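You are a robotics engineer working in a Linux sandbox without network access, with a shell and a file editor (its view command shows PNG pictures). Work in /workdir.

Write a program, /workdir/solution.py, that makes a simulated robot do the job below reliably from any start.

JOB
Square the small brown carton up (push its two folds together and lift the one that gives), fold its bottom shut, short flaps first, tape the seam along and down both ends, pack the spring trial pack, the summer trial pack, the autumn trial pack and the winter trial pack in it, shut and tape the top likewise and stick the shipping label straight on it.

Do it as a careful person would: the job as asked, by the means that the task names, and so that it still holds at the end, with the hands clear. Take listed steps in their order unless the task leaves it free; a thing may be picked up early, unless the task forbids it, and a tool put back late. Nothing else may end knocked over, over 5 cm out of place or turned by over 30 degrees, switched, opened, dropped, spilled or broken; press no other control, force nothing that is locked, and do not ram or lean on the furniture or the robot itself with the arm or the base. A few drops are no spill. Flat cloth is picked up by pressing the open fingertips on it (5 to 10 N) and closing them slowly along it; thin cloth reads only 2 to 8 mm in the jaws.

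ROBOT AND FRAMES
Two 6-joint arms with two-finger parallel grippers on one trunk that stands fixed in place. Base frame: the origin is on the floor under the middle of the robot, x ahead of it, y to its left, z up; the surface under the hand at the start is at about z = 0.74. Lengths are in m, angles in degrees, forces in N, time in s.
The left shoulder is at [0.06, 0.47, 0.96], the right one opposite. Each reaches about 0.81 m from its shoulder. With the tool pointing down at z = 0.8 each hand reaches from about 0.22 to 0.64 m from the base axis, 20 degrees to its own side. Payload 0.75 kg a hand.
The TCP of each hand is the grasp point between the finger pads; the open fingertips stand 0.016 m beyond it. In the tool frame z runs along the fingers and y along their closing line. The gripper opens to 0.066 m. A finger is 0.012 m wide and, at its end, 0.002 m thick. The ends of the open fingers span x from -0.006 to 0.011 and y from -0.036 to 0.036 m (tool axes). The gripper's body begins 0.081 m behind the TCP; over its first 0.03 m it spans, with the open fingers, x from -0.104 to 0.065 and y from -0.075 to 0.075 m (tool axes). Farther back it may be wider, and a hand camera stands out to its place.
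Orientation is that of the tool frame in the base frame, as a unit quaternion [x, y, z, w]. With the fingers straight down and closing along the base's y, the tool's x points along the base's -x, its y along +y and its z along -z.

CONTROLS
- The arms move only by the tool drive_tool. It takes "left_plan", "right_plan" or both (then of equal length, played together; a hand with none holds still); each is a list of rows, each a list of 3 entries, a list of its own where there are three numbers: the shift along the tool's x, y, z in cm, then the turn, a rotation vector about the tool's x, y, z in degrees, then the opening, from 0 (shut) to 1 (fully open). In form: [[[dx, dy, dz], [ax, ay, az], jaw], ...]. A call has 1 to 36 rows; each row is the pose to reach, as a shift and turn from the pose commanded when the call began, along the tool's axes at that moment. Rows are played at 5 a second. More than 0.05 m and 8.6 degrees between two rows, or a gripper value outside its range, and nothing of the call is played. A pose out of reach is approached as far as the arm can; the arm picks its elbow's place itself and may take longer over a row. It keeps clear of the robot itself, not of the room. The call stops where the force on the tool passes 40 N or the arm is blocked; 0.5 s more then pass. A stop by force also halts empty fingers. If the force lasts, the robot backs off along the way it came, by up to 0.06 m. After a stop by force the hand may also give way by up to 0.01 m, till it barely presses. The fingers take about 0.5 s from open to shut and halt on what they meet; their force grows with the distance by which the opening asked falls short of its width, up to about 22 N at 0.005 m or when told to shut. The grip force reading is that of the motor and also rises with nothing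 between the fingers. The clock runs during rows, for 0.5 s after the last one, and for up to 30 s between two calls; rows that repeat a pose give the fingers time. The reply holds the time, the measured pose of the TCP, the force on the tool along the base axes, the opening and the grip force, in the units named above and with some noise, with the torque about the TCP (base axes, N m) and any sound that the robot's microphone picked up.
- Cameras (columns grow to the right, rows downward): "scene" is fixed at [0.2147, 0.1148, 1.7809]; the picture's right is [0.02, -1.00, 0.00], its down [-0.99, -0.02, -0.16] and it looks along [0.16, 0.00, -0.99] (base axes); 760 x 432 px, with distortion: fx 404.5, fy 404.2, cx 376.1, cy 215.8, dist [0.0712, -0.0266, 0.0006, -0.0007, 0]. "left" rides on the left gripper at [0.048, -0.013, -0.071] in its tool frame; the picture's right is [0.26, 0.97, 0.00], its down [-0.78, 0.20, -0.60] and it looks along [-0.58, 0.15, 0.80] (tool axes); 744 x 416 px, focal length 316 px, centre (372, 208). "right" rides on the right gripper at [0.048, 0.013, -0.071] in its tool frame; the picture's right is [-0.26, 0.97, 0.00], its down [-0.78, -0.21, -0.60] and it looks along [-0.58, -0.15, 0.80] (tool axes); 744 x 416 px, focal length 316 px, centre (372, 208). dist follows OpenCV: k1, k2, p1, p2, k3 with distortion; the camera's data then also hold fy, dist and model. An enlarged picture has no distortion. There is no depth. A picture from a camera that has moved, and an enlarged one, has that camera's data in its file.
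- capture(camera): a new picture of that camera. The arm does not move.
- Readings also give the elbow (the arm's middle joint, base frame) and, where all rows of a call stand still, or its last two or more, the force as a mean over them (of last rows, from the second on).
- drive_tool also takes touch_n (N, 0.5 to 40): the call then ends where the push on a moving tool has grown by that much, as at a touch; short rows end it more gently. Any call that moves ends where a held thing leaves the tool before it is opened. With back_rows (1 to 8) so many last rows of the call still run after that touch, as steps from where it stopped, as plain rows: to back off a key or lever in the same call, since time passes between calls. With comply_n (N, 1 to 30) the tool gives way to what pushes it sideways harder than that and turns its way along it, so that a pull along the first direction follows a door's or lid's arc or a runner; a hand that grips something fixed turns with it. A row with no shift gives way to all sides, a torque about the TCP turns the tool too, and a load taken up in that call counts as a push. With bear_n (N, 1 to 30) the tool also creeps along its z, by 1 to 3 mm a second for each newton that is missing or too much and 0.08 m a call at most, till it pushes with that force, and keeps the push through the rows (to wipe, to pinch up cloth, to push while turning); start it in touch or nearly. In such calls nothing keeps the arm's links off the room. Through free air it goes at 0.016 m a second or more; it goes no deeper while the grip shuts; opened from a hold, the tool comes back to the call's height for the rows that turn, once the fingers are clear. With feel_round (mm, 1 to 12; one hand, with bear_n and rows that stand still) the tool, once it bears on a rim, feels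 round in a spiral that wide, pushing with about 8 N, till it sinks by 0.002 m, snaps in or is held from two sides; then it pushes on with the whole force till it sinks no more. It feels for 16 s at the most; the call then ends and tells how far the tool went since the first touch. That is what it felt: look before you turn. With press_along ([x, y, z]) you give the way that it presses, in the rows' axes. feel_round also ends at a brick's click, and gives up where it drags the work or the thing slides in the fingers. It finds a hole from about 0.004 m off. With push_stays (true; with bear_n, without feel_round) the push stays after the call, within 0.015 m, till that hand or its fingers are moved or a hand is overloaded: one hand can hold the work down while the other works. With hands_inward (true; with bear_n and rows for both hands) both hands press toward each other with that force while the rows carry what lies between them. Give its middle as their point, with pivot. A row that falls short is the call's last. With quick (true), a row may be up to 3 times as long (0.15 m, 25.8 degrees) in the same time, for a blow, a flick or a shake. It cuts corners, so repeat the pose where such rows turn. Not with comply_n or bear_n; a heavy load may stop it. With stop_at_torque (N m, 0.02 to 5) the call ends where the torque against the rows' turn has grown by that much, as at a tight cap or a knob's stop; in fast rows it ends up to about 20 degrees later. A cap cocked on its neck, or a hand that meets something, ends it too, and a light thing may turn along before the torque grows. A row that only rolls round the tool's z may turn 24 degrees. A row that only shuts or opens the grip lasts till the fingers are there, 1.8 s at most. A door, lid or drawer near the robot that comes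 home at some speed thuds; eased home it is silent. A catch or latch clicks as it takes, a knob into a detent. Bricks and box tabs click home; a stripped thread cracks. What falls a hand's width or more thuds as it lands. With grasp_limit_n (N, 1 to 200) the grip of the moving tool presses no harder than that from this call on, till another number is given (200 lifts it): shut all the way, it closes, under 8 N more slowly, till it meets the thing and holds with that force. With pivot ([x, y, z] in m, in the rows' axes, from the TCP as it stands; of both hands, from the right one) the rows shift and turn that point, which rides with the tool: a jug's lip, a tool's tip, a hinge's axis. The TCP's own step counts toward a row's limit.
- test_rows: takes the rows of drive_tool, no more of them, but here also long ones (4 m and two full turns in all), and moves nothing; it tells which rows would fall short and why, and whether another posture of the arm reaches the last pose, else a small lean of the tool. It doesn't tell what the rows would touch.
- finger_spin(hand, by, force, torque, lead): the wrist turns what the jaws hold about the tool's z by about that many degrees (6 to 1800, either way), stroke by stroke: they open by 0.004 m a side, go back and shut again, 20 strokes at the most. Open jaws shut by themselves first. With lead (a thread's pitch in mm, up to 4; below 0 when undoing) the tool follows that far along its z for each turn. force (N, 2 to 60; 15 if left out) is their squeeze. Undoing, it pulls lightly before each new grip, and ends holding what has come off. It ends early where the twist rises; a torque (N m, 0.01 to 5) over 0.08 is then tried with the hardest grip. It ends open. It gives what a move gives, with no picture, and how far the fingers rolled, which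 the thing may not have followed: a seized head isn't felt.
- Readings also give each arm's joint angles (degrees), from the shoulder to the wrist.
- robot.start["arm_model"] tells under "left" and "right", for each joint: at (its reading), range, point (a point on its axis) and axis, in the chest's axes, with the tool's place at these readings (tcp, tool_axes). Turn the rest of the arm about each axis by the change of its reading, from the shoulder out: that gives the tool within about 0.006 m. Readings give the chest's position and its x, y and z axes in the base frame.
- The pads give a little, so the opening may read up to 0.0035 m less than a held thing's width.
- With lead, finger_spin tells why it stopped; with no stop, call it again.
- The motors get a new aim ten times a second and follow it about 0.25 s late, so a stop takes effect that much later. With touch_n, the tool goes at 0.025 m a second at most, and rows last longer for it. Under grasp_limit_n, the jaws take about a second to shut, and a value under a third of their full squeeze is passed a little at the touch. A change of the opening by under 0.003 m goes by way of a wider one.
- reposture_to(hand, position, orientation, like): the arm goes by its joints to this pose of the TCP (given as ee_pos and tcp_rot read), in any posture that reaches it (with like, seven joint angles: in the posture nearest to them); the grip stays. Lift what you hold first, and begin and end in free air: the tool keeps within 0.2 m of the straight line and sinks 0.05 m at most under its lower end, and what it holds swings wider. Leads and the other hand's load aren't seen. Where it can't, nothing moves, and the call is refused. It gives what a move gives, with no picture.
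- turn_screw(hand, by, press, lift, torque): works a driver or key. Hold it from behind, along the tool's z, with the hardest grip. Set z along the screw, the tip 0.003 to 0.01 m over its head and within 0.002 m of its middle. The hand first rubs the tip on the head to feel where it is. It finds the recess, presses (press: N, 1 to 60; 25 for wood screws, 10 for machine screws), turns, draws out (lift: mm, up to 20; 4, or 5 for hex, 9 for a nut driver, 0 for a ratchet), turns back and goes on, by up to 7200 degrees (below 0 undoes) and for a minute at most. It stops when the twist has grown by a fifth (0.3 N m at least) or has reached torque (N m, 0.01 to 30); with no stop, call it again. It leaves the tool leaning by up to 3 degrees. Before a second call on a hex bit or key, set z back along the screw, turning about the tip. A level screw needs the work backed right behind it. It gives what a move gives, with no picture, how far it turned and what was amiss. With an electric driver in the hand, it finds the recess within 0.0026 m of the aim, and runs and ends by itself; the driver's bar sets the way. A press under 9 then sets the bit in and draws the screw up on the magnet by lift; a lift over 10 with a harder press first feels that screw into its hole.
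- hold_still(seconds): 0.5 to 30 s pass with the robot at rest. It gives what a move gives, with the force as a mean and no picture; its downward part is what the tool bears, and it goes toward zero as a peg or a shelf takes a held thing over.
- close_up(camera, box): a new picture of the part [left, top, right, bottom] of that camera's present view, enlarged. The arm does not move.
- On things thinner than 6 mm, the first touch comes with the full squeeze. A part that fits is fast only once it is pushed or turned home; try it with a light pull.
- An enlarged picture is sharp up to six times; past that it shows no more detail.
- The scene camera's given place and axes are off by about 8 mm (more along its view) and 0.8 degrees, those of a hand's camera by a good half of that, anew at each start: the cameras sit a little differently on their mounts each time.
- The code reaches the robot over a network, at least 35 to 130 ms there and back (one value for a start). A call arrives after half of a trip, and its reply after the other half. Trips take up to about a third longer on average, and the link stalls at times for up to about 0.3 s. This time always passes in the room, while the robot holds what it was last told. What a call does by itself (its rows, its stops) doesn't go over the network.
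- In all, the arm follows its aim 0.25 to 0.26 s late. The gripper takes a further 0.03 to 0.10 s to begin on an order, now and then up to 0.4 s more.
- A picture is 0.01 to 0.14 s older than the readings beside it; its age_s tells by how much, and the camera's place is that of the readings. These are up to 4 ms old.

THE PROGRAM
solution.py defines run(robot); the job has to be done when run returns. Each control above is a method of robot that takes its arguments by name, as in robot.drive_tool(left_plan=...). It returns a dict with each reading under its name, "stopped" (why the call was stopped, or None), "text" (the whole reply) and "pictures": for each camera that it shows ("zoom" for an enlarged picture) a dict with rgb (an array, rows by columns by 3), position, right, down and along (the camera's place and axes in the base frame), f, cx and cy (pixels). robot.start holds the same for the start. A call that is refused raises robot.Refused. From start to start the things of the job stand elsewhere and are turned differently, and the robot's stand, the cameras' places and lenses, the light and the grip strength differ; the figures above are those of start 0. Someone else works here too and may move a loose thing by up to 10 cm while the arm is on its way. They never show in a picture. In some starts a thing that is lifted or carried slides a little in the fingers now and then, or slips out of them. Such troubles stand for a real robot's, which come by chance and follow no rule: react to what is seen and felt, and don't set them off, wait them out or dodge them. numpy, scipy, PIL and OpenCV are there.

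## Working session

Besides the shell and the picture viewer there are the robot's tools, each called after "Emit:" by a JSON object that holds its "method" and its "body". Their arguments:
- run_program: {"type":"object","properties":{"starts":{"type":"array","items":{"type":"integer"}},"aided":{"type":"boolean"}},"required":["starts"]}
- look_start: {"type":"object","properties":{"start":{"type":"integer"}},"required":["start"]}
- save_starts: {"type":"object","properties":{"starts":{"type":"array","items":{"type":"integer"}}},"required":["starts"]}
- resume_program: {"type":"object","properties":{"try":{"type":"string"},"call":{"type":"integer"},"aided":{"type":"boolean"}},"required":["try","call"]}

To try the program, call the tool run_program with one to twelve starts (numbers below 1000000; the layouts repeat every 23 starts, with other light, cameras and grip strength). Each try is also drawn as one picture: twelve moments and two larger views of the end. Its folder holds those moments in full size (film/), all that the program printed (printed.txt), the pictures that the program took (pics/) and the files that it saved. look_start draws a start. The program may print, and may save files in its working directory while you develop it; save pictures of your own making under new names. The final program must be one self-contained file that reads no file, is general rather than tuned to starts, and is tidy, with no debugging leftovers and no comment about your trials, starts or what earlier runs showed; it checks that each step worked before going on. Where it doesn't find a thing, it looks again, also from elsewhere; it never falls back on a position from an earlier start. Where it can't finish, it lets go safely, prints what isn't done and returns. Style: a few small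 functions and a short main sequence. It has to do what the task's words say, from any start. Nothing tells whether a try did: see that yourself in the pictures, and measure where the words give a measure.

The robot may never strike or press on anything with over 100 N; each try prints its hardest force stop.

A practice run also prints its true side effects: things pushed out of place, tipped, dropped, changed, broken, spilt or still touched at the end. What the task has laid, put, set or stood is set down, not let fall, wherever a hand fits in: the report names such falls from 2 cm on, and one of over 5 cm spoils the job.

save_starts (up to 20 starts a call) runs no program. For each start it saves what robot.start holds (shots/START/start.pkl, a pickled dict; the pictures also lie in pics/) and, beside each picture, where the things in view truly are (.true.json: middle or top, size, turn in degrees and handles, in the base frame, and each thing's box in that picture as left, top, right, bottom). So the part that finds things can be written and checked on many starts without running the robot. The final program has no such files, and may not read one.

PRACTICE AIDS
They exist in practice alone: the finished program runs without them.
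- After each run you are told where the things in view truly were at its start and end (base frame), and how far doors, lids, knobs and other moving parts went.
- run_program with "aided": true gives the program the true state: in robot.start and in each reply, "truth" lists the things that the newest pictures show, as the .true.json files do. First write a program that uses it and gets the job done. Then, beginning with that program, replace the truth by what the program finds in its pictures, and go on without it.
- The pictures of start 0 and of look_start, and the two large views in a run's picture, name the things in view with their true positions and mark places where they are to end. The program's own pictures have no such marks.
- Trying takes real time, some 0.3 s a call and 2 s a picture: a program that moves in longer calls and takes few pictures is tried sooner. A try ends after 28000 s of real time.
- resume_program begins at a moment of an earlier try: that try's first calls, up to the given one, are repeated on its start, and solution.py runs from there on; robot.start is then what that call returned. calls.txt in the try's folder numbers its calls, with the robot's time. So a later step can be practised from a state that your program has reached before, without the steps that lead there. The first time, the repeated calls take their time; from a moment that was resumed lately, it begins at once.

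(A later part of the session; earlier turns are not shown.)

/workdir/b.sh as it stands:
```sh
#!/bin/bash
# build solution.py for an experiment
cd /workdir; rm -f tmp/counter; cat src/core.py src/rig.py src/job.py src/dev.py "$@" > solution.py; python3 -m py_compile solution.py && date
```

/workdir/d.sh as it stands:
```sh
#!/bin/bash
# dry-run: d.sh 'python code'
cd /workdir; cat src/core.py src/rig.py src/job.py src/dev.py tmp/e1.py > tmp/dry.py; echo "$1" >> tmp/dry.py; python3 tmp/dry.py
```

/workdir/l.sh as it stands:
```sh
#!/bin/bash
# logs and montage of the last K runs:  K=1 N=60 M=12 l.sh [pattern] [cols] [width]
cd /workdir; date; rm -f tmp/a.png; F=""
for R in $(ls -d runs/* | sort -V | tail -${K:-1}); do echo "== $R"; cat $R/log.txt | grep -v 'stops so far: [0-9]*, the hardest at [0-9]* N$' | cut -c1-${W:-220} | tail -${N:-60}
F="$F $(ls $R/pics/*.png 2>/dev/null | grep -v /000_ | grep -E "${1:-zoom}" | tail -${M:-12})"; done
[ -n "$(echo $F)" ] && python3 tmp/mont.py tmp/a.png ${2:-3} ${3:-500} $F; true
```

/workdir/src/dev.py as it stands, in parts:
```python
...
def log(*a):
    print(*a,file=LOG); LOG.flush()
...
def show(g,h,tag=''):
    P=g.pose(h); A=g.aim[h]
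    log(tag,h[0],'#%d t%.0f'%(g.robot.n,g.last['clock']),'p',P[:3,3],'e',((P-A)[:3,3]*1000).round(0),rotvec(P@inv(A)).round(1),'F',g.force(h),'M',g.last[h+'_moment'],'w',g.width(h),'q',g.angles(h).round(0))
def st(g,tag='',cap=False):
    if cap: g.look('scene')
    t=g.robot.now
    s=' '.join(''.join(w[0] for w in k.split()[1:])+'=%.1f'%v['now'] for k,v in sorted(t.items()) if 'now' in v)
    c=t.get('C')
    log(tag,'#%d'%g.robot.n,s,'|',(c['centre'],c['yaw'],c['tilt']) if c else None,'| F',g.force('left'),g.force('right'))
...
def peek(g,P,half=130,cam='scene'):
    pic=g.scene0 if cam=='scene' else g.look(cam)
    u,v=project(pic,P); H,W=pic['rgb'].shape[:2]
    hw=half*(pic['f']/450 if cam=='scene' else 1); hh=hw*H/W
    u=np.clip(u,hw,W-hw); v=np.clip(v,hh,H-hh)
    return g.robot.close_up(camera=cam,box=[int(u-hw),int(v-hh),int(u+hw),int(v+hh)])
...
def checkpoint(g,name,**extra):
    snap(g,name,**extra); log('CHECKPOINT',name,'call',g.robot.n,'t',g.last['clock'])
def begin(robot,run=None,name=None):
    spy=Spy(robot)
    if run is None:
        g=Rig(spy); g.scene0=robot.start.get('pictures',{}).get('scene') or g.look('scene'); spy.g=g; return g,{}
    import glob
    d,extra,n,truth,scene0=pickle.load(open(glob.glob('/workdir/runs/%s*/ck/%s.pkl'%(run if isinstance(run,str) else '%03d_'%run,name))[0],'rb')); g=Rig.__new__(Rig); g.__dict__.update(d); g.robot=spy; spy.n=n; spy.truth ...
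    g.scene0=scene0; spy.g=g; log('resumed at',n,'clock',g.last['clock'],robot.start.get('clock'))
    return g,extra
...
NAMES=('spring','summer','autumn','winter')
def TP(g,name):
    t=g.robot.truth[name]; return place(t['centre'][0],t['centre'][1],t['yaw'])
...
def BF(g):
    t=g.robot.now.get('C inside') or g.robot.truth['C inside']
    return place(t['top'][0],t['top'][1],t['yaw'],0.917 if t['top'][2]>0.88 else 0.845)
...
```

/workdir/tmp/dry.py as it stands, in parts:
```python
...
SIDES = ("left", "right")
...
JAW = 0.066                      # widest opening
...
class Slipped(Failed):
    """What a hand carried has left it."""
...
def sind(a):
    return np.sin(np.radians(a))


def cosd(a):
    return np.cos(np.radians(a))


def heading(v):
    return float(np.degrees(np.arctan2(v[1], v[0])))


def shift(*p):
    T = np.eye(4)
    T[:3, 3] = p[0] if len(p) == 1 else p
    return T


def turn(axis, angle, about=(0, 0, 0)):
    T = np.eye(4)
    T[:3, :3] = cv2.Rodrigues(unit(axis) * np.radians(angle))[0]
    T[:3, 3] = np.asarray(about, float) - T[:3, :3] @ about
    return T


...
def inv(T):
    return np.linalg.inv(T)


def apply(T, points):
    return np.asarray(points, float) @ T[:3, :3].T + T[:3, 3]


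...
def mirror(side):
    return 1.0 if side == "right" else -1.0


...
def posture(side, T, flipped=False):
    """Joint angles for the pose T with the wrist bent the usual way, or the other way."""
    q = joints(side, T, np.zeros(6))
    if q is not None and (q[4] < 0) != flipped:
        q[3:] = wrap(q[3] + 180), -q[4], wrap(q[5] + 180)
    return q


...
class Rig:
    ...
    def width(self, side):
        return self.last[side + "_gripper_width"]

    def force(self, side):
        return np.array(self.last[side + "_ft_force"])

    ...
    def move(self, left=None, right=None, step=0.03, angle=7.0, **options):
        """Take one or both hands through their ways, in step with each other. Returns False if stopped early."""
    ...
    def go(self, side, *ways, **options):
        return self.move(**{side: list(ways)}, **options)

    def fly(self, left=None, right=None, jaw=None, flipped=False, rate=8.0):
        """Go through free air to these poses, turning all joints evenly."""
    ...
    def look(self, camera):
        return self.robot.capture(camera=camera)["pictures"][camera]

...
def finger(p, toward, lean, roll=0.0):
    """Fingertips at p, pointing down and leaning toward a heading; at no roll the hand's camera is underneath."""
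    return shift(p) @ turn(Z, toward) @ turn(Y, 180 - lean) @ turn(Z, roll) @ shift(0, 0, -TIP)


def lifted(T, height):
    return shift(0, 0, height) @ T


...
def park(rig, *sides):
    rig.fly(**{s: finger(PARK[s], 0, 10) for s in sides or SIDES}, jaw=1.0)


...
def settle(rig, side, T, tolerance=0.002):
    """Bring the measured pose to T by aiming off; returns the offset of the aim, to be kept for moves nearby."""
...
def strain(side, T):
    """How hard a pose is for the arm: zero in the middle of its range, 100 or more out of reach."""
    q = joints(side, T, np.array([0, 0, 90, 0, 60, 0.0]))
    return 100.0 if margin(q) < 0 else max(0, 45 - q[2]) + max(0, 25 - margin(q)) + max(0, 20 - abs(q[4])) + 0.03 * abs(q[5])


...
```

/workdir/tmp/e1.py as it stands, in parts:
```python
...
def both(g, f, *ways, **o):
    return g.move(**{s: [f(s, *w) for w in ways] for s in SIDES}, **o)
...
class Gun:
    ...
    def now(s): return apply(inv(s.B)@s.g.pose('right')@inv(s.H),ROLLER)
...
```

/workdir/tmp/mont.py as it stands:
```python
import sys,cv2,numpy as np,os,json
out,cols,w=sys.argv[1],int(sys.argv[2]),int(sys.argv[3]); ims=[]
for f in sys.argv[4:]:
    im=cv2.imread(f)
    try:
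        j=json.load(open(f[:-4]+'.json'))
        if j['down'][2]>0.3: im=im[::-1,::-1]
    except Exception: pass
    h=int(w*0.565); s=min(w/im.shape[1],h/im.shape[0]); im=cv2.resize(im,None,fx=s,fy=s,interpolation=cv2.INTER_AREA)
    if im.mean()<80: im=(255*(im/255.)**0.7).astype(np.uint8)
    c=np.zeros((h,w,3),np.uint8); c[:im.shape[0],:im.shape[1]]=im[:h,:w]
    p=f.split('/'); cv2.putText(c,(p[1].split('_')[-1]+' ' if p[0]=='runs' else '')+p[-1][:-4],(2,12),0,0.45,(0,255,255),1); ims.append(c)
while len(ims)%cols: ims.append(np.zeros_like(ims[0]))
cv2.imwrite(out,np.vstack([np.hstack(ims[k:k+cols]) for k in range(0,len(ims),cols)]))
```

View /workdir/tmp/a.png

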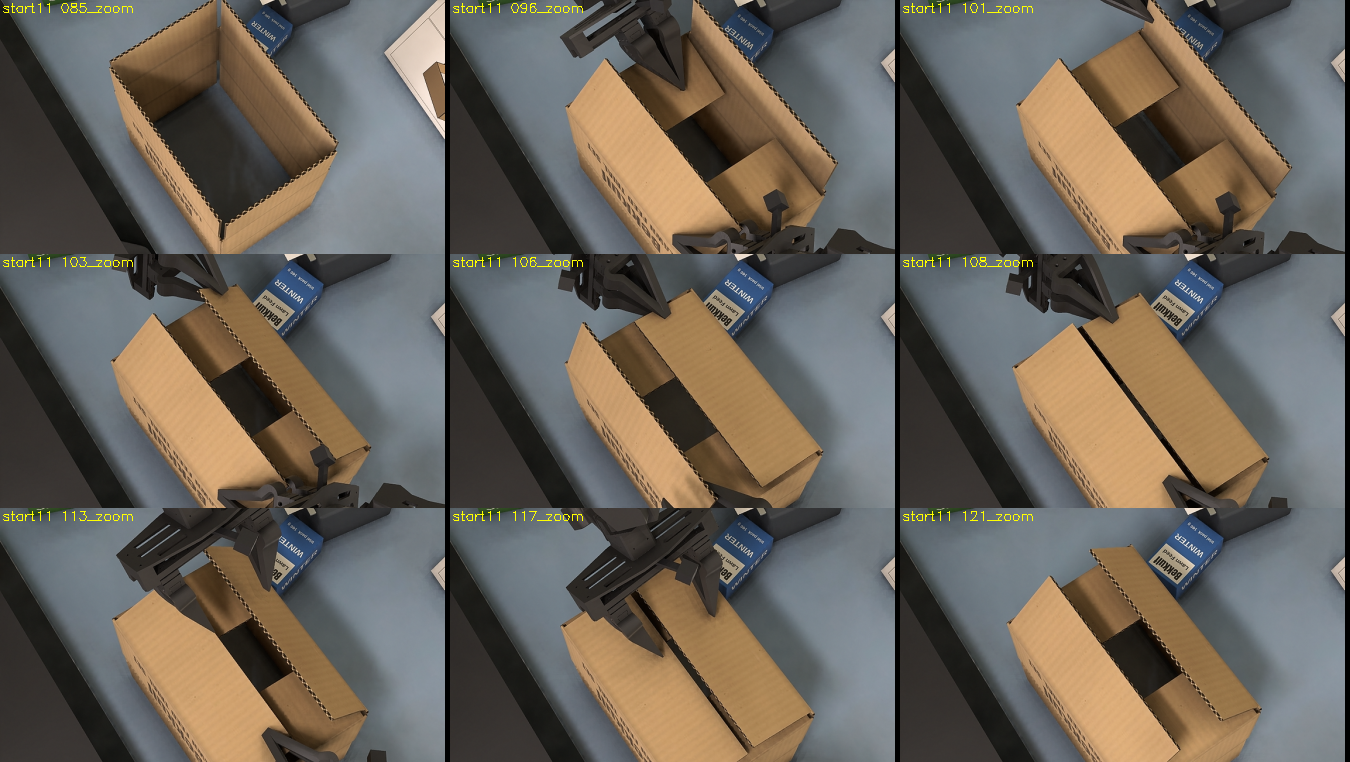

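```bash
cd /workdir; cat > tmp/flaps.py <<'EOF'
def long_frame(B,far,a): return B@shift(0,far*0.0768,0)@turn(X,far*a)
def edge_grip(B,s,a,u=0.085,jaw=0.0,r=0.05): m=mirror(s); return long_frame(B,-m,a)@finger([m*u,0,r],90+90*m,78,180),jaw
def flaps(g,Bs,see,rest=0):
    def arc(a,r,lift=0.004): return -r*sind(a)+lift*cosd(a), r*cosd(a)+lift*sind(a)
    def tuck(u,z,a=0,jaw=1.0): return Bs['right']@shift(0,-0.0768,z)@turn(X,-a)@finger([u,0,0.0003*a],180,48,180),jaw
    def holder(u,z,jaw=1.0): return Bs['left']@finger([-u,0.03-jaw*JAW/2,z],0,55,180),jaw
    def short(s,a,up=0,out=0):
        du,z=arc(a,0.04)
        return (holder if s=='left' else tuck)(0.1118+du+out,z-0.005+up)
    def side(s,*a,**k): return edge_grip(Bs[s],s,*a,**k)
    def over(v,z,jaw=1.0): return Bs['left']@finger([-0.03,v,z],0,30,180),jaw
    g.fly(**{s:short(s,0,0.09,0.035)[0] for s in SIDES},jaw=1.0)
    both(g,short,(0,0.01,0.025)); see('ready',0)
    both(g,short,(0,0.008),(25,0.005),(50,),(75,-0.002),(90,-0.010),step=0.008); see('short')
    g.move([holder(0.07,-0.011,j) for j in (0.8,0.6,0.4,0.2,0,0)]+[holder(0.066,-0.024,0)],[tuck(0.073,-0.013,0,j) for j in (0.85,0.7,0.55,0.4,0.25,0.16)]+[tuck(0.074,-0.018,0,0.16)],step=0.008); see('aside',0)
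    g.move(None,[tuck(0.074,-0.021,32,0.16),tuck(0.074,-0.016,53,0.16),0.05],step=0.008,angle=5); see('tucked')
    g.move([holder(0.085,0.015,0),holder(0.14,0.04,0),side('left',rest,0.145,0.8)],step=0.015); see('beside',0)
    g.move([side('left',rest,jaw=0.8),0.0],step=0.012); see('gripped',0)
    g.move([side('left',a) for a in (rest/2,15,30,42)],step=0.008,angle=6); see('far',0)
    g.move([side('left',50),side('left',55)],[tuck(0.074,-0.018,34,0.12),tuck(0.074,-0.005,18,0.16),tuck(0.08,0.012,18,0.4),side('right',18,0.088,0.55)],step=0.012); see('out')
    g.move([None]+[side('left',a) for a in (55,55,55,65,78,88)],[0.0]+[side('right',a) for a in (20,35,50,65,78,88)],step=0.008,angle=6); see('near',0)
    g.move([side('left',a) for a in (65,42)]+[0.3,side('left',42,0.14,0.3)],step=0.012); see('left out',0)
    g.move([(lifted(side('left',20,0.14)[0],0.04),1.0),over(0.014,0.09),over(0.014,0.05)],step=0.02); see('over')
    g.move([over(0.004,0.03),over(0,0.012,0.8),over(0,0,0.65)],step=0.008); see('on',0)
    g.move([None,over(0,-0.008,0.6),over(0,-0.024,0.6),None],[0.15,side('right',86,0.115,0.15),side('right',86,0.15,0.15)],step=0.008); see('both')
    g.move([over(0,0,0.7),over(0,0.03,0.9),over(0,0.1)],[(lifted(side('right',45,0.19)[0],0.05),1.0)],step=0.012)
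def off(B,*e): return B@shift(*(np.array(e[:3])/1000))@turn(Z,e[3])
EOF
cat > tmp/pack.py <<'EOF'
def spread(g,B,see):
    f=lambda s,*a: edge_grip(B,s,*a)
    g.fly(**{s:lifted(f(s,0,0.15)[0],0.06) for s in SIDES},jaw=1.0)
    both(g,f,(0,0.145,1.0)); both(g,f,(0,0.085,1.0),step=0.012); g.move(0.0,0.0); see('gripped')
    both(g,f,(-15,),(-35,),(-55,),step=0.008,angle=6); see('spread')
    both(g,f,(-35,),(-20,),(-20,0.085,0.4),(-20,0.15,0.4),step=0.012); g.move(**{s:lifted(g.aim[s],0.08) for s in SIDES})
def top_grip(P,way): return P@turn(Z,way)@shift(0.022,0,0.040)@turn(Y,180)
def put_in(g,see,k,n):
    g.look('scene'); P=TP(g,n+' trial pack'); B=BF(g); end=1-2*(k%2)
    def S(u,up): return B@turn(Z,90+90*end)@shift(0.022-u,0,-0.097+0.04*(k//2)+0.040+up)@turn(Y,180)
    want=posture('left',S(0.06,0))
    T=min((top_grip(P,w) for w in (90,-90)),key=lambda T:strain('left',T)+0.05*abs(posture('left',T)[5]-want[5]) if posture('left',T) is not None else 999)
    g.fly(lifted(T,0.14),jaw=1.0); g.go('left',lifted(T,0.04)); settle(g,'left',lifted(T,0.04)); g.look('left')
    if np.linalg.norm((TP(g,n+' trial pack')-P)[:3,3])>0.005: g.go('left',lifted(T,0.14)); raise Slipped('moved')
    f0=g.force('left')
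    g.go('left',lifted(g.aim['left'],-0.04),step=0.012); g.go('left',0.0)
    if g.width('left')<0.04: raise Slipped('missed')
    rim=0.19-0.04*(k//2); g.load=n
    g.go('left',lifted(T,0.20)); log(n,'weight',g.force('left')-f0); g.fly(S(0.035,rim+0.01)); settle(g,'left',S(0.035,rim),0.003); g.look('left')
    off=g.aim['left']@inv(S(0.035,rim))
    g.go('left',off@S(0.035,0.055),step=0.02)
    g.go('left',off@S(0.06,0.05),off@S(0.06,0.0),None,step=0.01); show(g,'left'); see('set '+n,0); g.load=None
    g.go('left',1.0); g.go('left',off@S(0.058,0.03),off@S(0.04,0.06),off@S(0.04,rim),step=0.02)
def pack(g,see):
    for k,n in enumerate(NAMES):
        for t in range(3):
            try: put_in(g,see,k,n); break
            except Slipped as e: log(n,e); g.load=None; g.go('left',1.0); g.go('left',lifted(g.aim['left'],0.1)); park(g,'left')
    park(g,'left'); see('packed'); log([(m[:6],apply(inv(BF(g)),t['centre']).round(3),t['tilt']) for m,t in g.robot.now.items() if 'pack' in m and t['centre'][1]<0.16])
EOF
cat > tmp/r1.py <<'EOF'
def run(robot):
    g,x=begin(robot,'051','upright'); g.look('scene')
    def see(tag,pic=1):
        if pic: peek(g,[0.35,0.0,0.86],110)
        st(g,tag,not pic)
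    try:
        B=BF(g); log(B[:3,3],heading(B[:3,0])); spread(g,B,see); park(g); see('free'); checkpoint(g,'spread')
        pack(g,see); checkpoint(g,'packed')
        B=BF(g); flaps(g,{s:B for s in SIDES},see,-20); park(g); see('done'); checkpoint(g,'shut')
    except Failed as e: log('FAILED',e)
EOF
sed -i "s/^    s=' '.join(''.join(w\[0\] for w in k.split()\[1:\])+'=%.1f'%v\['now'\] for k,v in sorted(t.items()) if 'now' in v)/    s=' '.join(''.join(w[0] for w in k.split()[1:])+'=%.0f'%v['now'] for k,v in sorted(t.items()) if 'now' in v and abs(v['now'])>=2 and k not in('C back wall','C right wall'))/" src/dev.py
cat tmp/tape.py tmp/flaps.py tmp/pack.py tmp/r1.py > tmp/e1.py; ./b.sh tmp/e1.py; ./d.sh "
g=dry(); B=place(0.35,0.0,-75,0.845); spread(g,B,lambda t,*a:0); flaps(g,{s:B for s in SIDES},lambda t,*a:0,-20)" | grep -E 'dry|LIM'
```

```text
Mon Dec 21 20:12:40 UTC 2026
  dry t6  l m44 f8 e99 [ 20.  11. 134. 113.  60.  33.] r m44 f6 e99 [ 18.  15. 126.  85.  79.  40.]
  dry t7  l m44 f4 e99 [ 21.  23. 133. 119.  65.  21.] r m44 f4 e99 [ 19.  26. 126.  88.  78.  29.]
  dry t9  l m44 f2 e99 [ 30.  26. 125. 126.  59.  24.] r m43 f2 e99 [ 29.  27. 124.  96.  73.  30.]
  dry t10  l m44 f0 e99 [ 30.  26. 125. 126.  59.  24.] r m43 f0 e99 [ 29.  27. 124.  96.  73.  30.]
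  dry t12  l m31 f6 e99 [ 22.  39. 110. 110.  71.  85.] r m39 f7 e99 [ 33.  29. 139. 117.  78. -45.]
  dry t15  l m33 f7 e99 [ 17.  26. 128. 111.  68.  45.] r m40 f9 e99 [ 18.  24. 133.  93.  77.   3.]
  dry t16  l m49 f6 e99 [ 17.  12. 127. 104.  63.  61.] r m45 f6 e99 [ 18.   9. 132.  89.  76.  19.]
  dry t18  l m43 f5 e99 [ 37. -10. 135.  79.  31.  79.] r m48 f8 e99 [ 27.   2. 117.  55.  63.  75.]
  dry t20  l m39 f12 e99 [ 39.   5. 139. 111.  31.  43.] r m56 f5 e99 [ 28.  11. 122.  63.  54.  60.]
  dry t23  l m40 f2 e99 [ 46.  22. 127. 129.  31.  29.] r m47 f1 e99 [ 39.  23. 119.  76.  44.  54.]
  dry t25  l m43 f2 e99 [ 42.  27. 122. 123.  32.  32.] r m46 f1 e99 [ 39.  24. 119.  77.  44.  52.]
  dry t28  r m25 f6 e87 [ 33.  45.  87.  61.  86. 105.]
  dry t32  l m44 f7 e99 [ 18.  26. 128. 111.  67.  45.]
  dry t33  l m40 f2 e99 [ 26.  30. 119. 117.  62.  48.]
  dry t36  l m26 f7 e99 [ 39.  27. 133. 149.  64. -33.]
  dry t39  l m21 f3 e99 [ 41.  30. 135. 154.  69. -49.] r m28 f7 e92 [ 28.  30. 117.  91.  76.  51.]
  dry t43  l m14 f5 e99 [ 44.  41. 133. 161.  84. -86.] r m19 f5 e97 [ 26.  51.  97.  89.  90. 120.]
  dry t46  l m15 f7 e99 [ 31.  25. 142. 142.  71. -35.]
  dry t50  l m29 f28 e93 [ 51.  21.  97.  20.  36. 143.]
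  dry t52  l m32 f1 e98 [ 53.  25. 101.  24.  28. 140.]
  dry t55  l m35 f1 e99 [ 53.  27. 102.  27.  25. 136.] r m19 f1 e97 [ 17.  49. 100.  81.  94. 116.]
  dry t59  l m26 f2 e94 [ 53.  16.  94.  16.  43. 149.] r m23 f4 e99 [ 12.  30. 110.  76.  91.  85.]
```

Emit:
{"method": "resume_program", "body": {"try": "051_start11", "call": 229, "aided": true}}

```text
start 11: the program ran to its end; ended at 397 s after 7 calls; force stops 0; side effects: none; picture: runs/065_start11/film.png
truly, at the start (base frame, m): small brown carton middle [0.387, -0.12, 0.742], turned -88.0 degrees; spring trial pack middle [0.31, 0.357, 0.76], turned -109.0 degrees; small brown carton inside top [0.343, -0.122, 0.818], turned -88.0 degrees; summer trial pack middle [0.29, 0.193, 0.76], turned 73.0 degrees; autumn trial pack middle [0.442, 0.344, 0.76], turned 149.0 degrees; winter trial pack middle [0.438, 0.142, 0.76], turned 128.0 degrees; shipping label middle [0.575, 0.172, 0.815], turned -97.0 degrees; small brown carton left wall middle [0.386, -0.085, 0.748], turned to 2.0 degrees (shut 90.0, open 0.0); small brown carton left bottom flap middle [0.301, -0.088, 0.748], turned to 0.0 degrees (shut 90.0, open 0.0); small brown carton front bottom flap middle [0.298, -0.123, 0.742], turned to 0.0 degrees (shut 90.0, open 0.0); small brown carton left top flap middle [0.471, -0.083, 0.748], turned to 0.0 degrees (shut 90.0, open 0.0); small brown carton front top flap middle [0.476, -0.118, 0.742], turned to 0.0 degrees (shut 90.0, open 0.0); small brown carton back wall middle [0.392, -0.27, 0.751], turned to 178.0 degrees (shut 90.0, open 0.0); small brown carton back bottom flap middle [0.303, -0.273, 0.751], turned to 0.0 degrees (shut 90.0, open 0.0); small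 brown carton back top flap middle [0.48, -0.267, 0.751], turned to 0.0 degrees (shut 90.0, open 0.0); label feeder middle [0.601, 0.168, 0.777], turned -97.0 degrees
truly, at the end (base frame, m): small brown carton middle [0.396, 0.009, 0.793], turned -119.0 degrees; spring trial pack middle [0.31, 0.357, 0.76], turned -109.0 degrees; small brown carton inside top [0.329, 0.046, 0.748], turned -119.0 degrees; summer trial pack middle [0.571, 0.409, 0.76], turned 91.0 degrees; autumn trial pack middle [0.442, 0.344, 0.76], turned 149.0 degrees; winter trial pack middle [0.4, 0.245, 0.76], turned 92.0 degrees; shipping label middle [0.575, 0.172, 0.815], turned -97.0 degrees; small brown carton right top flap middle [0.276, -0.049, 0.878], turned to 5.3 degrees (shut 90.0, open 0.0); small brown carton left top flap middle [0.38, 0.14, 0.878], turned to 6.6 degrees (shut 90.0, open 0.0); small brown carton right wall middle [0.275, -0.053, 0.793], turned to 89.1 degrees (shut 90.0, open 0.0); small brown carton left wall middle [0.382, 0.144, 0.793], turned to 89.1 degrees (shut 90.0, open 0.0); small brown carton front top flap middle [0.395, 0.01, 0.882], turned to 1.4 degrees (shut 90.0, open 0.0); small brown carton back top flap middle [0.26, 0.082, 0.881], turned to 0.5 degrees (shut 90.0, open 0.0); small brown carton left bottom flap middle [0.365, 0.11, 0.746], turned to 89.7 degrees (shut 90.0, open 0.0); small brown carton back wall middle [0.261, 0.081, 0.792], turned to 90.9 degrees (shut 90.0, open 0.0); small brown carton right bottom flap middle [0.293, -0.019, 0.746], turned to 89.7 degrees (shut 90.0, open 0.0)
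truly, parts that move: small brown carton left wall turns from 90 (shut) to 0 (open) degrees: 2 at the start, 2 to 89.2 on the way, 89.1 at the end; small brown carton left bottom flap turns from 90 (shut) to 0 (open) degrees: 0 at the start, 0 to 89.9 on the way, 89.7 at the end; small brown carton front bottom flap turns from 90 (shut) to 0 (open) degrees: 0 at the start, 0 to 89.6 on the way, 89.6 at the end; small brown carton left top flap turns from 90 (shut) to 0 (open) degrees: 0 at the start, 0 to 20.8 on the way, 6.6 at the end; small brown carton front top flap turns from 90 (shut) to 0 (open) degrees: 0 at the start, -5.2 to 1.4 on the way, 1.4 at the end; small brown carton back wall turns from 90 (shut) to 0 (open) degrees: 178 at the start, 90.9 to 178 on the way, 90.9 at the end; small brown carton back bottom flap turns from 90 (shut) to 0 (open) degrees: 0 at the start, 0 to 90.2 on the way, 90 at the end; small brown carton back top flap turns from 90 (shut) to 0 (open) degrees: 0 at the start, 0 to 0.5 on the way, 0.5 at the end
```

```bash
cd /workdir; M=12 N=50 ./l.sh zoom 4 380
```

```text
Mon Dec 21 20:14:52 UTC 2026
== runs/065_start11
resumed at 229 clock 386.0 386.0
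[0.328 0.045 0.845] -95.0
gripped #235 lbf=90 ltf=9 lw=89 rbf=90 rtf=5 | ([0.397, 0.014, 0.793], -116.0, 90) | F [-2.7  1.2  1.1] [-1.7 -3.2  1.8]
  #236 drive_tool:  | right hand out of reach, approached as far as the arm can: row 9 (row 9: the arm would meet the robot's body; short by 0.006 m and 6.0 degrees)
FAILED a pose is out of reach
```

View /workdir/tmp/a.png

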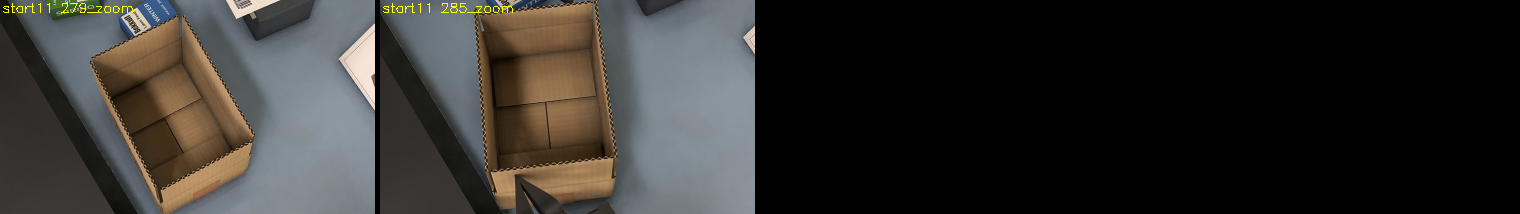

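```bash
cd /workdir; python3 - <<'EOF'
s=open('tmp/pack.py').read()
i=s.index('def top_grip')
s='''def spread(g,B,see):
    def f(s,a,r=0.046,jaw=0.0,out=0): m=mirror(s); return long_frame(B,-m,a)@finger([0,m*out,r],90+90*m,38,180),jaw
    g.fly(**{s:f(s,0,0.14)[0] for s in SIDES},jaw=1.0)
    both(g,f,(0,0.09,1.0),(0,0.046,1.0),step=0.015); g.move(0.0,0.0); see('gripped')
    both(g,f,(-15,),(-35,0.046,0,-0.004),(-52,0.046,0,-0.008),step=0.008,angle=6); see('spread'); show(g,'left'); show(g,'right')
    both(g,f,(-35,),(-18,),(-18,0.046,0.5),(-18,0.12,0.5),step=0.012)
'''+s[i:]
open('tmp/pack.py','w').write(s)
EOF
cat tmp/tape.py tmp/flaps.py tmp/pack.py tmp/r1.py > tmp/e1.py; ./b.sh tmp/e1.py; ./d.sh "
g=dry(); B=place(0.328,0.045,-95,0.845); spread(g,B,lambda t,*a:print(g.aim['left'][:2,3],g.aim['right'][:2,3]))" | grep -E 'dry|LIM|\['
```

```text
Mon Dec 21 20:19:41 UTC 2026
  dry t4  l m45 f5 e79 [ 40.  23.  79.  36.  60. 112.] r m25 f8 e89 [ 65.  16.  89.  19.  40. 150.]
  dry t6  l m41 f2 e80 [ 40.  29.  88.  43.  48. 100.] r m27 f2 e91 [ 65.  23.  98.  29.  26. 138.]
  dry t6  l m41 f0 e88 [ 40.  29.  88.  43.  48. 100.] r m37 f0 e98 [ 65.  23.  98.  29.  26. 138.]
[0.4054 0.0481] [0.2506 0.0419]
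  LIMIT left -99.0 [0.4563 0.0437 0.8748] [ 31.  71.  22.  56. 102. 138.]
  dry t14  l m24 f6 e61 [ 34.  46.  61.  46.  77. 116.] r m1 f18 e99 [ 78.  21. 105. -55.  18.  29.]
  dry t21  l m-99 f16 e22 [ 31.  71.  22.  56. 102. 138.] r m40 f9 e99 [  89.   30.  107.  -97.   42. -115.]
[0.4563 0.0437] [0.1997 0.0463]
 l #0 t21 p [0.4563 0.0437 0.8748] e [ 0. -0. -0.] [-0.  0.  0.] F [0 0 0] M [0, 0, 0] w 0.0 q [ 31.  71.  22.  56. 102. 138.]
 r #0 t21 p [0.1997 0.0463 0.8748] e [ 0. -0. -0.] [ 0.  0. -0.] F [0 0 0] M [0, 0, 0] w 0.0 q [  89.   30.  107.  -97.   42. -115.]
  LIMIT right -0.3 [0.2326 0.0435 0.9007] [  74.   21.  103.  -25.   16. -175.]
  LIMIT right -0.3 [0.2326 0.0435 0.9007] [  74.   21.  103.  -25.   16. -175.]
  LIMIT right -4.9 [0.2098 0.0455 0.9711] [ 77.  14.  99. -20.  28. 180.]
  dry t28  l m0 f16 e23 [ 35.  40.  64.  43.  74. 115.] r m-0 f23 e99 [ 75.  18. 102. -22.  21. -19.]
  dry t34  l m29 f0 e54 [ 35.  41.  54.  42.  81. 121.] r m-5 f7 e99 [ 77.  14.  99. -20.  28. 180.]
```

```bash
cd /workdir; grep -E "^(in|long|spread|free|upright)" runs/051*/log.txt | cut -c1-260; grep -n "def run" -A22 runs/051*/solution.py | tail -24; ls runs/051*/pics | grep zoom.png | head -20
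```

```text
upright #229 btf=0.5 bw=90.9 ftf=-1.2 lbf=89.7 ltf=0.3 lw=89.1 rtf=-0.0 rw=89.1 | ([0.404, 0.038, 0.793], -95.0, 90) | F [ 1.3  1.3 -3.8] [ 1.3  0.1 -2.2]
in #233 btf=0.5 bw=90.9 fbf=89.6 ftf=-1.2 ltf=0.3 lw=89.1 rbf=89.7 rtf=-0.0 rw=89.1 | ([0.404, 0.038, 0.793], -95.0, 90) | F [ 0.8 -1.2  2.2] [ 0.3 -0.3  1.5]
long #235 btf=-21.4 bw=90.9 fbf=89.6 ftf=-18.9 ltf=-1.8 lw=89.1 rbf=89.7 rtf=4.3 rw=89.1 | ([0.407, 0.057, 0.792], -70.0, 90) | F [8.6 1.6 6.3] [-16.1  -9.3  16.9]
spread #239 btf=-10.6 ftf=-8.1 lbf=89.7 ltf=-1.2 lw=89.1 rtf=1.4 rw=89.1 | ([0.412, 0.057, 0.793], -67.0, 90) | F [ 3.  -1.7  2.1] [2.8 0.3 0.9]
697:def run(robot):
698-    g,x=begin(robot,'050','carried'); g.look('scene')
699-    def see(tag): peek(g,[0.36,0.02,0.85],130); st(g,tag)
700-    no=lambda t:0
701-    try:
702-        flip(g,BF(g),place(0.325,0.045,-90),see); park(g); see('upright'); checkpoint(g,'upright')
703-        if BF(g)[2,3]>0.88 or g.robot.now['C']['tilt']>100: raise Failed('not upright')
704-        spread(g,BF(g),see); park(g); see('spread'); checkpoint(g,'spread')
705-        pack(g,see); see('packed'); checkpoint(g,'packed')
706-    except Failed as e: log('FAILED',e); see('failed')
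257_zoom.png
262_zoom.png
264_zoom.png
266_zoom.png
268_zoom.png
271_zoom.png
277_zoom.png
282_zoom.png
284_zoom.png
288_zoom.png
307_zoom.png
328_zoom.png
349_zoom.png
369_zoom.png
375_zoom.png
```

```bash
cd /workdir; python3 - <<'EOF'
s=open('tmp/pack.py').read()
i=s.index('def top_grip')
s='''def spread(g,B,see):
    def f(s,a,r=0.046,jaw=0.0,roll=0): m=mirror(s); return long_frame(B,-m,a)@shift(0,0,r)@turn(X,-m*roll)@finger([0,0,0],90+90*m,42,180),jaw
    g.fly(**{s:f(s,0,0.14)[0] for s in SIDES},jaw=1.0)
    both(g,f,(0,0.09,1.0),(0,0.046,1.0),step=0.015); g.move(0.0,0.0); see('gripped')
    both(g,f,(-15,),(-35,0.048,0,12),(-55,0.05,0.1,28),step=0.008,angle=6); see('spread'); show(g,'left'); show(g,'right')
    both(g,f,(-35,0.048,0.1,12),(-17,),(-17,0.046,0.5),(-17,0.12,0.5),step=0.012)
'''+s[i:]
open('tmp/pack.py','w').write(s)
EOF
cat tmp/tape.py tmp/flaps.py tmp/pack.py tmp/r1.py > tmp/e1.py; ./b.sh tmp/e1.py; ./d.sh "
for B in (place(0.328,0.045,-95,0.845),place(0.34,0.02,-75,0.845)):
  g=dry(); spread(g,B,lambda t,*a:0)" | grep -E 'dry|LIM'
```

```text
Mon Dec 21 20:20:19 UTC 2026
  dry t4  l m45 f5 e82 [ 39.  22.  82.  41.  57. 107.] r m31 f8 e93 [ 65.  14.  93.  24.  35. 144.]
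  dry t6  l m42 f2 e83 [39. 28. 90. 50. 47. 93.] r m32 f4 e95 [ 65.  22. 101.  40.  21. 127.]
  dry t6  l m42 f0 e90 [39. 28. 90. 50. 47. 93.] r m48 f0 e99 [ 65.  22. 101.  40.  21. 127.]
  dry t14  l m29 f6 e71 [ 34.  41.  71.  49.  68. 108.] r m4 f27 e99 [ 74.  20. 107. -42.  10.  17.]
  dry t21  l m19 f3 e56 [ 32.  51.  56.  50.  78. 115.] r m37 f8 e99 [  80.   22.  109.  -83.   17. -120.]
  LIMIT right -1.3 [0.2337 0.0425 0.9004] [  73.   20.  106.  -24.   10. -176.]
  LIMIT right -1.3 [0.2337 0.0425 0.9004] [  73.   20.  106.  -24.   10. -176.]
  LIMIT right -2.6 [0.2121 0.0444 0.9711] [ 76.  13. 102. -17.  22. 178.]
  dry t27  l m22 f5 e61 [ 35.  38.  69.  47.  70. 111.] r m-1 f23 e99 [ 74.  17. 105. -20.  15. -14.]
  dry t33  l m32 f0 e61 [ 34.  38.  61.  45.  76. 116.] r m-3 f7 e99 [ 76.  13. 102. -17.  22. 178.]
  dry t5  l m46 f8 e90 [ 43.  16.  90.  33.  41. 129.] r m46 f6 e95 [ 54.  13.  95.  42.  51. 107.]
  dry t7  l m46 f3 e91 [ 43.  24.  98.  47.  29. 111.] r m49 f3 e97 [ 54.  21. 103.  54.  40.  91.]
  dry t7  l m46 f0 e98 [ 43.  24.  98.  47.  29. 111.] r m49 f0 e99 [ 54.  21. 103.  54.  40.  91.]
  dry t10  l m31 f5 e79 [ 31.  39.  79.  56.  58. 117.] r m51 f14 e99 [ 66.  13. 124. 121.  11.  13.]
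  dry t12  l m33 f3 e79 [ 34.  27.  79.  46.  56. 125.] r m55 f21 e99 [ 62.   5. 113.  42.  26.  98.]
```

```bash
cd /workdir; python3 - <<'EOF'
s=open('tmp/pack.py').read()
i=s.index('def top_grip')
s='''def spread(g,B,see):
    def f(s,v,z,jaw=0.4): m=mirror(s); return B@finger([0,-m*(0.0768+v),z],90+90*m,38,180),jaw
    g.fly(**{s:f(s,0,0.14)[0] for s in SIDES},jaw=1.0)
    both(g,f,(0,0.09,1.0),(0,0.046,1.0),step=0.015); see('gripped')
    both(g,f,(0.012,0.044),(0.04,0.036),(0.062,0.022),(0.062,0.022),step=0.008); see('spread'); show(g,'left'); show(g,'right')
    both(g,f,(0.04,0.036),(0.02,0.046),(0.02,0.12,0.8),step=0.012)
'''+s[i:]
open('tmp/pack.py','w').write(s)
EOF
cat tmp/tape.py tmp/flaps.py tmp/pack.py tmp/r1.py > tmp/e1.py; ./b.sh tmp/e1.py; ./d.sh "
for B in (place(0.328,0.045,-95,0.845),place(0.34,0.02,-75,0.845)):
  g=dry(); spread(g,B,lambda t,*a:0)" | grep -E 'dry|LIM'
```

```text
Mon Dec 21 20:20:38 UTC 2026
  dry t4  l m45 f5 e79 [ 40.  23.  79.  36.  60. 112.] r m25 f8 e89 [ 65.  16.  89.  19.  40. 150.]
  dry t6  l m41 f2 e80 [ 40.  29.  88.  43.  48. 100.] r m27 f2 e91 [ 65.  23.  98.  29.  26. 138.]
  dry t8  l m30 f2 e72 [ 36.  40.  72.  41.  54. 100.] r m27 f1 e99 [ 73.  22. 104.  24.  18. 148.]
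  dry t11  l m31 f2 e74 [ 39.  27.  76.  36.  60. 110.] r m24 f2 e93 [ 68.  16.  93.  18.  36. 151.]
  dry t4  l m40 f8 e86 [ 43.  18.  86.  27.  46. 135.] r m46 f6 e92 [ 55.  14.  92.  36.  53. 113.]
  dry t6  l m42 f2 e88 [ 43.  24.  95.  37.  32. 122.] r m49 f3 e94 [ 55.  21. 101.  46.  41.  99.]
  dry t8  l m37 f1 e86 [ 37.  33.  86.  40.  37. 115.] r m50 f1 e99 [ 61.  17. 114.  53.  32.  94.]
  dry t11  l m39 f2 e85 [ 41.  21.  85.  29.  45. 130.] r m52 f2 e98 [ 57.  12.  98.  38.  49. 111.]
```

Emit:
{"method": "resume_program", "body": {"try": "051_start11", "call": 229, "aided": true}}

```text
start 11: the program ran to its end; ended at 425 s after 26 calls; force stops 1, the hardest at 46 N; side effects: tc spring is still touched; trial carton back top is still touched; picture: runs/066_start11/film.png
truly, at the start (base frame, m): small brown carton middle [0.387, -0.12, 0.742], turned -88.0 degrees; spring trial pack middle [0.31, 0.357, 0.76], turned -109.0 degrees; small brown carton inside top [0.343, -0.122, 0.818], turned -88.0 degrees; summer trial pack middle [0.29, 0.193, 0.76], turned 73.0 degrees; autumn trial pack middle [0.442, 0.344, 0.76], turned 149.0 degrees; winter trial pack middle [0.438, 0.142, 0.76], turned 128.0 degrees; shipping label middle [0.575, 0.172, 0.815], turned -97.0 degrees; small brown carton left wall middle [0.386, -0.085, 0.748], turned to 2.0 degrees (shut 90.0, open 0.0); small brown carton left bottom flap middle [0.301, -0.088, 0.748], turned to 0.0 degrees (shut 90.0, open 0.0); small brown carton front bottom flap middle [0.298, -0.123, 0.742], turned to 0.0 degrees (shut 90.0, open 0.0); small brown carton left top flap middle [0.471, -0.083, 0.748], turned to 0.0 degrees (shut 90.0, open 0.0); small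 brown carton front top flap middle [0.476, -0.118, 0.742], turned to 0.0 degrees (shut 90.0, open 0.0); small brown carton back wall middle [0.392, -0.27, 0.751], turned to 178.0 degrees (shut 90.0, open 0.0); small brown carton back bottom flap middle [0.303, -0.273, 0.751], turned to 0.0 degrees (shut 90.0, open 0.0); small brown carton back top flap middle [0.48, -0.267, 0.751], turned to 0.0 degrees (shut 90.0, open 0.0); label feeder middle [0.601, 0.168, 0.777], turned -97.0 degrees
truly, at the end (base frame, m): small brown carton middle [0.391, 0.023, 0.796], turned -93.0 degrees; spring trial pack middle [0.341, -0.024, 0.811], turned 2.0 degrees; small brown carton inside top [0.315, 0.027, 0.75], turned -93.0 degrees; summer trial pack middle [0.571, 0.409, 0.76], turned 91.0 degrees; autumn trial pack middle [0.442, 0.344, 0.76], turned 149.0 degrees; winter trial pack middle [0.4, 0.245, 0.76], turned 92.0 degrees; shipping label middle [0.575, 0.172, 0.815], turned -97.0 degrees; small brown carton front top flap middle [0.404, 0.022, 0.882], turned to -23.9 degrees (shut 90.0, open 0.0); small brown carton back top flap middle [0.249, 0.028, 0.879], turned to 21.1 degrees (shut 90.0, open 0.0); small brown carton right top flap middle [0.306, -0.086, 0.879], turned to -0.0 degrees (shut 90.0, open 0.0); small brown carton front bottom flap middle [0.354, 0.025, 0.744], turned to 89.6 degrees (shut 90.0, open 0.0); small brown carton right wall middle [0.308, -0.086, 0.794], turned to 89.1 degrees (shut 90.0, open 0.0); small brown carton right bottom flap middle [0.311, -0.048, 0.747], turned to 89.7 degrees (shut 90.0, open 0.0); small brown carton back wall middle [0.237, 0.029, 0.792], turned to 90.9 degrees (shut 90.0, open 0.0); small brown carton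 back bottom flap middle [0.277, 0.027, 0.742], turned to 89.9 degrees (shut 90.0, open 0.0); small brown carton left bottom flap middle [0.32, 0.099, 0.747], turned to 89.7 degrees (shut 90.0, open 0.0)
truly, parts that move: small brown carton left wall turns from 90 (shut) to 0 (open) degrees: 2 at the start, 2 to 89.1 on the way, 89.1 at the end; small brown carton left bottom flap turns from 90 (shut) to 0 (open) degrees: 0 at the start, 0 to 89.7 on the way, 89.7 at the end; small brown carton front bottom flap turns from 90 (shut) to 0 (open) degrees: 0 at the start, 0 to 89.6 on the way, 89.6 at the end; small brown carton left top flap turns from 90 (shut) to 0 (open) degrees: 0 at the start, 0 to 0.3 on the way, 0.3 at the end; small brown carton front top flap turns from 90 (shut) to 0 (open) degrees: 0 at the start, -50.4 to 0 on the way, -23.9 at the end; small brown carton back wall turns from 90 (shut) to 0 (open) degrees: 178 at the start, 90.9 to 178 on the way, 90.9 at the end; small brown carton back bottom flap turns from 90 (shut) to 0 (open) degrees: 0 at the start, 0 to 90 on the way, 89.9 at the end; small brown carton back top flap turns from 90 (shut) to 0 (open) degrees: 0 at the start, -6.5 to 21.2 on the way, 21.1 at the end
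```

```bash
cd /workdir; M=12 N=50 ./l.sh zoom 4 380
```

```text
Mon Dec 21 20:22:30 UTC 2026
== runs/066_start11
resumed at 229 clock 386.0 386.0
[0.328 0.045 0.845] -95.0
gripped #233 bbf=90 fbf=90 rbf=90 | ([0.404, 0.038, 0.793], -95.0, 90) | F [ 0.2 -1.5  2.3] [0.3 1.1 1.7]
spread #235 bbf=90 btf=-6 fbf=90 ftf=-50 rbf=90 | ([0.407, 0.031, 0.793], -96.0, 90) | F [-10.5   5.4   4.2] [12.7  1.3  6.3]
 l #235 t395 p [0.4541 0.0254 0.8886] e [-13. -17.   9.] [-0.8 -1.1 -2.2] F [-10.5   5.4   4.2] M [-0.04, 0.05, -0.03] w 0.0268 q [ 38.  40.  71.  41.  54. 100.]
 r #235 t395 p [0.2364 0.0383 0.8811] e [48. -9.  1.] [ 0.8 -0.7 -4.4] F [12.7  1.3  6.3] M [-0.06, -0.12, -0.06] w 0.0281 q [ 68.  23. 103.  25.  17. 146.]
free #238 ftf=-24 lbf=90 lw=89 | ([0.391, 0.041, 0.793], -93.0, 90) | F [ 3.5 -1.6  0.8] [2.9 0.3 0.7]
CHECKPOINT spread call 238 t 402.4
spring weight [ 0.3 -0.4 -2.7]
  #255 drive_tool: stopped in row 9 (left hand): the force on the tool passed its limit at 46 N (the readings | 
FAILED stopped in row 9 (left hand): the force on the tool passed its limit at 46 N (the readings are from after the stop); the commanded pose is now the measured one
```

View /workdir/tmp/a.png

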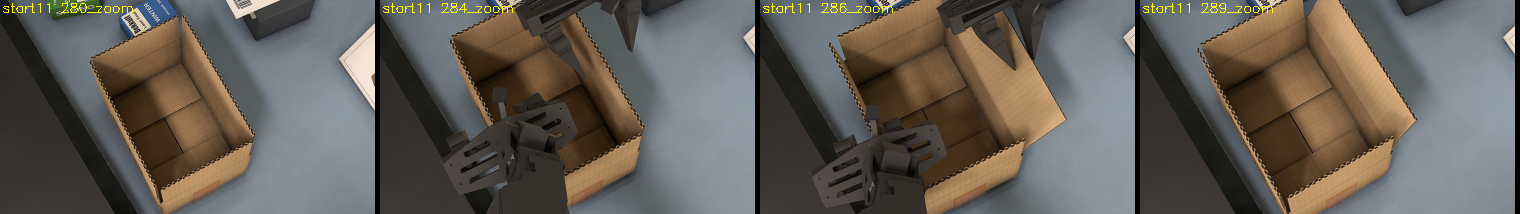

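```bash
cd /workdir; python3 - <<'EOF'
s=open('tmp/pack.py').read()
i=s.index('def top_grip')
s='''def spread(g,B,see):
    def far(v,z,jaw=0.4): return B@finger([0,0.0768+v,z],0,38,180),jaw
    def near(v,z,jaw=0.4): return B@finger([0,-0.0768-v,z],180,25,180),jaw
    g.fly(far(0,0.14)[0],near(0,0.14)[0],jaw=1.0)
    g.move([far(0,0.09,1),far(0,0.048,1)],[near(0,0.09,1),near(0,0.028,1)],step=0.015)
    g.move([far(0.012,0.047),far(0.042,0.038),far(0.066,0.022),None],[near(0.012,0.028),near(0.038,0.028),near(0.045,0.028),None],step=0.008); see('spread'); show(g,'left'); show(g,'right')
    g.move([far(0.042,0.038),far(0.022,0.046),far(0.022,0.12,0.8)],[near(0.02,0.028),near(0,0.03),near(0,0.12,0.8)],step=0.012)
'''+s[i:]
s=s.replace("def S(u,up): return B@turn","def S(u,up): return B@shift(0,np.interp(up+0.04*(k//2),[0.01,0.07],[0.004,0.016]),0)@turn")
s=s.replace("g.go('left',off@S(0.035,0.055),step=0.02)","g.go('left',off@S(0.035,0.09),off@S(0.035,0.055),step=0.02)")
open('tmp/pack.py','w').write(s)
s=open('tmp/r1.py').read()
s=s.replace("see,-20)","see,-22)")
open('tmp/r1.py','w').write(s)
EOF
cat tmp/tape.py tmp/flaps.py tmp/pack.py tmp/r1.py > tmp/e1.py; ./b.sh tmp/e1.py; ./d.sh "
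for B in (place(0.328,0.045,-95,0.845),place(0.34,0.02,-75,0.845)):
  g=dry(); spread(g,B,lambda t,*a:0)" | grep -E 'dry|LIM'
```

```text
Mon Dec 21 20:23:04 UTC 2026
  dry t4  l m45 f5 e79 [ 40.  23.  79.  36.  60. 112.] r m16 f8 e74 [ 67.  23.  74.   9.  60. 159.]
  dry t6  l m41 f2 e80 [ 40.  29.  88.  42.  48. 100.] r m16 f2 e76 [ 67.  29.  86.  11.  42. 155.]
  dry t9  l m29 f2 e71 [ 36.  41.  71.  41.  54. 101.] r m13 f1 e87 [ 72.  27.  90.   8.  40. 162.]
  dry t12  l m31 f3 e73 [ 39.  27.  75.  36.  60. 110.] r m14 f2 e77 [ 67.  23.  77.   9.  56. 158.]
  dry t4  l m40 f8 e86 [ 43.  18.  86.  27.  46. 135.] r m45 f7 e81 [ 59.  18.  81.  20.  65. 128.]
  dry t6  l m42 f2 e88 [ 43.  24.  95.  37.  33. 122.] r m45 f2 e83 [ 59.  25.  93.  24.  47. 120.]
  dry t9  l m37 f1 e85 [ 37.  33.  85.  39.  37. 115.] r m46 f1 e94 [ 63.  20. 101.  25.  43. 123.]
  dry t12  l m38 f1 e85 [ 41.  21.  85.  29.  45. 130.] r m45 f2 e84 [ 59.  19.  84.  20.  61. 127.]
```

Emit:
{"method": "resume_program", "body": {"try": "051_start11", "call": 229, "aided": true}}

```text
start 11: the program ran to its end; ended at 588 s after 134 calls; force stops 0; side effects: none; picture: runs/067_start11/film.png
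truly, at the start (base frame, m): small brown carton middle [0.387, -0.12, 0.742], turned -88.0 degrees; spring trial pack middle [0.31, 0.357, 0.76], turned -109.0 degrees; small brown carton inside top [0.343, -0.122, 0.818], turned -88.0 degrees; summer trial pack middle [0.29, 0.193, 0.76], turned 73.0 degrees; autumn trial pack middle [0.442, 0.344, 0.76], turned 149.0 degrees; winter trial pack middle [0.438, 0.142, 0.76], turned 128.0 degrees; shipping label middle [0.575, 0.172, 0.815], turned -97.0 degrees; small brown carton left wall middle [0.386, -0.085, 0.748], turned to 2.0 degrees (shut 90.0, open 0.0); small brown carton left bottom flap middle [0.301, -0.088, 0.748], turned to 0.0 degrees (shut 90.0, open 0.0); small brown carton front bottom flap middle [0.298, -0.123, 0.742], turned to 0.0 degrees (shut 90.0, open 0.0); small brown carton left top flap middle [0.471, -0.083, 0.748], turned to 0.0 degrees (shut 90.0, open 0.0); small brown carton front top flap middle [0.476, -0.118, 0.742], turned to 0.0 degrees (shut 90.0, open 0.0); small brown carton back wall middle [0.392, -0.27, 0.751], turned to 178.0 degrees (shut 90.0, open 0.0); small brown carton back bottom flap middle [0.303, -0.273, 0.751], turned to 0.0 degrees (shut 90.0, open 0.0); small brown carton back top flap middle [0.48, -0.267, 0.751], turned to 0.0 degrees (shut 90.0, open 0.0); label feeder middle [0.601, 0.168, 0.777], turned -97.0 degrees
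truly, at the end (base frame, m): small brown carton middle [0.4, 0.002, 0.792], turned -93.0 degrees; summer trial pack middle [0.335, 0.062, 0.767], turned -4.0 degrees; autumn trial pack middle [0.328, -0.058, 0.807], turned 176.0 degrees; winter trial pack middle [0.339, 0.062, 0.807], turned 1.0 degrees; shipping label middle [0.575, 0.172, 0.815], turned -97.0 degrees; red tape gun middle [0.419, -0.493, 0.769], turned 18.0 degrees; small brown carton left top flap middle [0.328, 0.079, 0.841], turned to 87.5 degrees (shut 90.0, open 0.0); small brown carton left wall middle [0.33, 0.117, 0.792], turned to 89.0 degrees (shut 90.0, open 0.0); small brown carton right wall middle [0.316, -0.106, 0.792], turned to 89.0 degrees (shut 90.0, open 0.0); small brown carton right top flap middle [0.318, -0.068, 0.841], turned to 87.5 degrees (shut 90.0, open 0.0); small brown carton back top flap middle [0.275, 0.007, 0.869], turned to 47.8 degrees (shut 90.0, open 0.0); small brown carton front top flap middle [0.372, 0.004, 0.869], turned to 46.5 degrees (shut 90.0, open 0.0)
truly, parts that move: small brown carton left wall turns from 90 (shut) to 0 (open) degrees: 2 at the start, 2 to 89.2 on the way, 89 at the end; small brown carton left bottom flap turns from 90 (shut) to 0 (open) degrees: 0 at the start, 0 to 89.7 on the way, 89.7 at the end; small brown carton front bottom flap turns from 90 (shut) to 0 (open) degrees: 0 at the start, 0 to 90 on the way, 90 at the end; small brown carton left top flap turns from 90 (shut) to 0 (open) degrees: 0 at the start, 0 to 98.2 on the way, 87.5 at the end; small brown carton front top flap turns from 90 (shut) to 0 (open) degrees: 0 at the start, -50.5 to 89.2 on the way, 46.5 at the end; small brown carton back wall turns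 from 90 (shut) to 0 (open) degrees: 178 at the start, 90.8 to 178 on the way, 91 at the end; small brown carton back bottom flap turns from 90 (shut) to 0 (open) degrees: 0 at the start, 0 to 90 on the way, 90 at the end; small brown carton back top flap turns from 90 (shut) to 0 (open) degrees: 0 at the start, -1.9 to 90.3 on the way, 47.8 at the end
```

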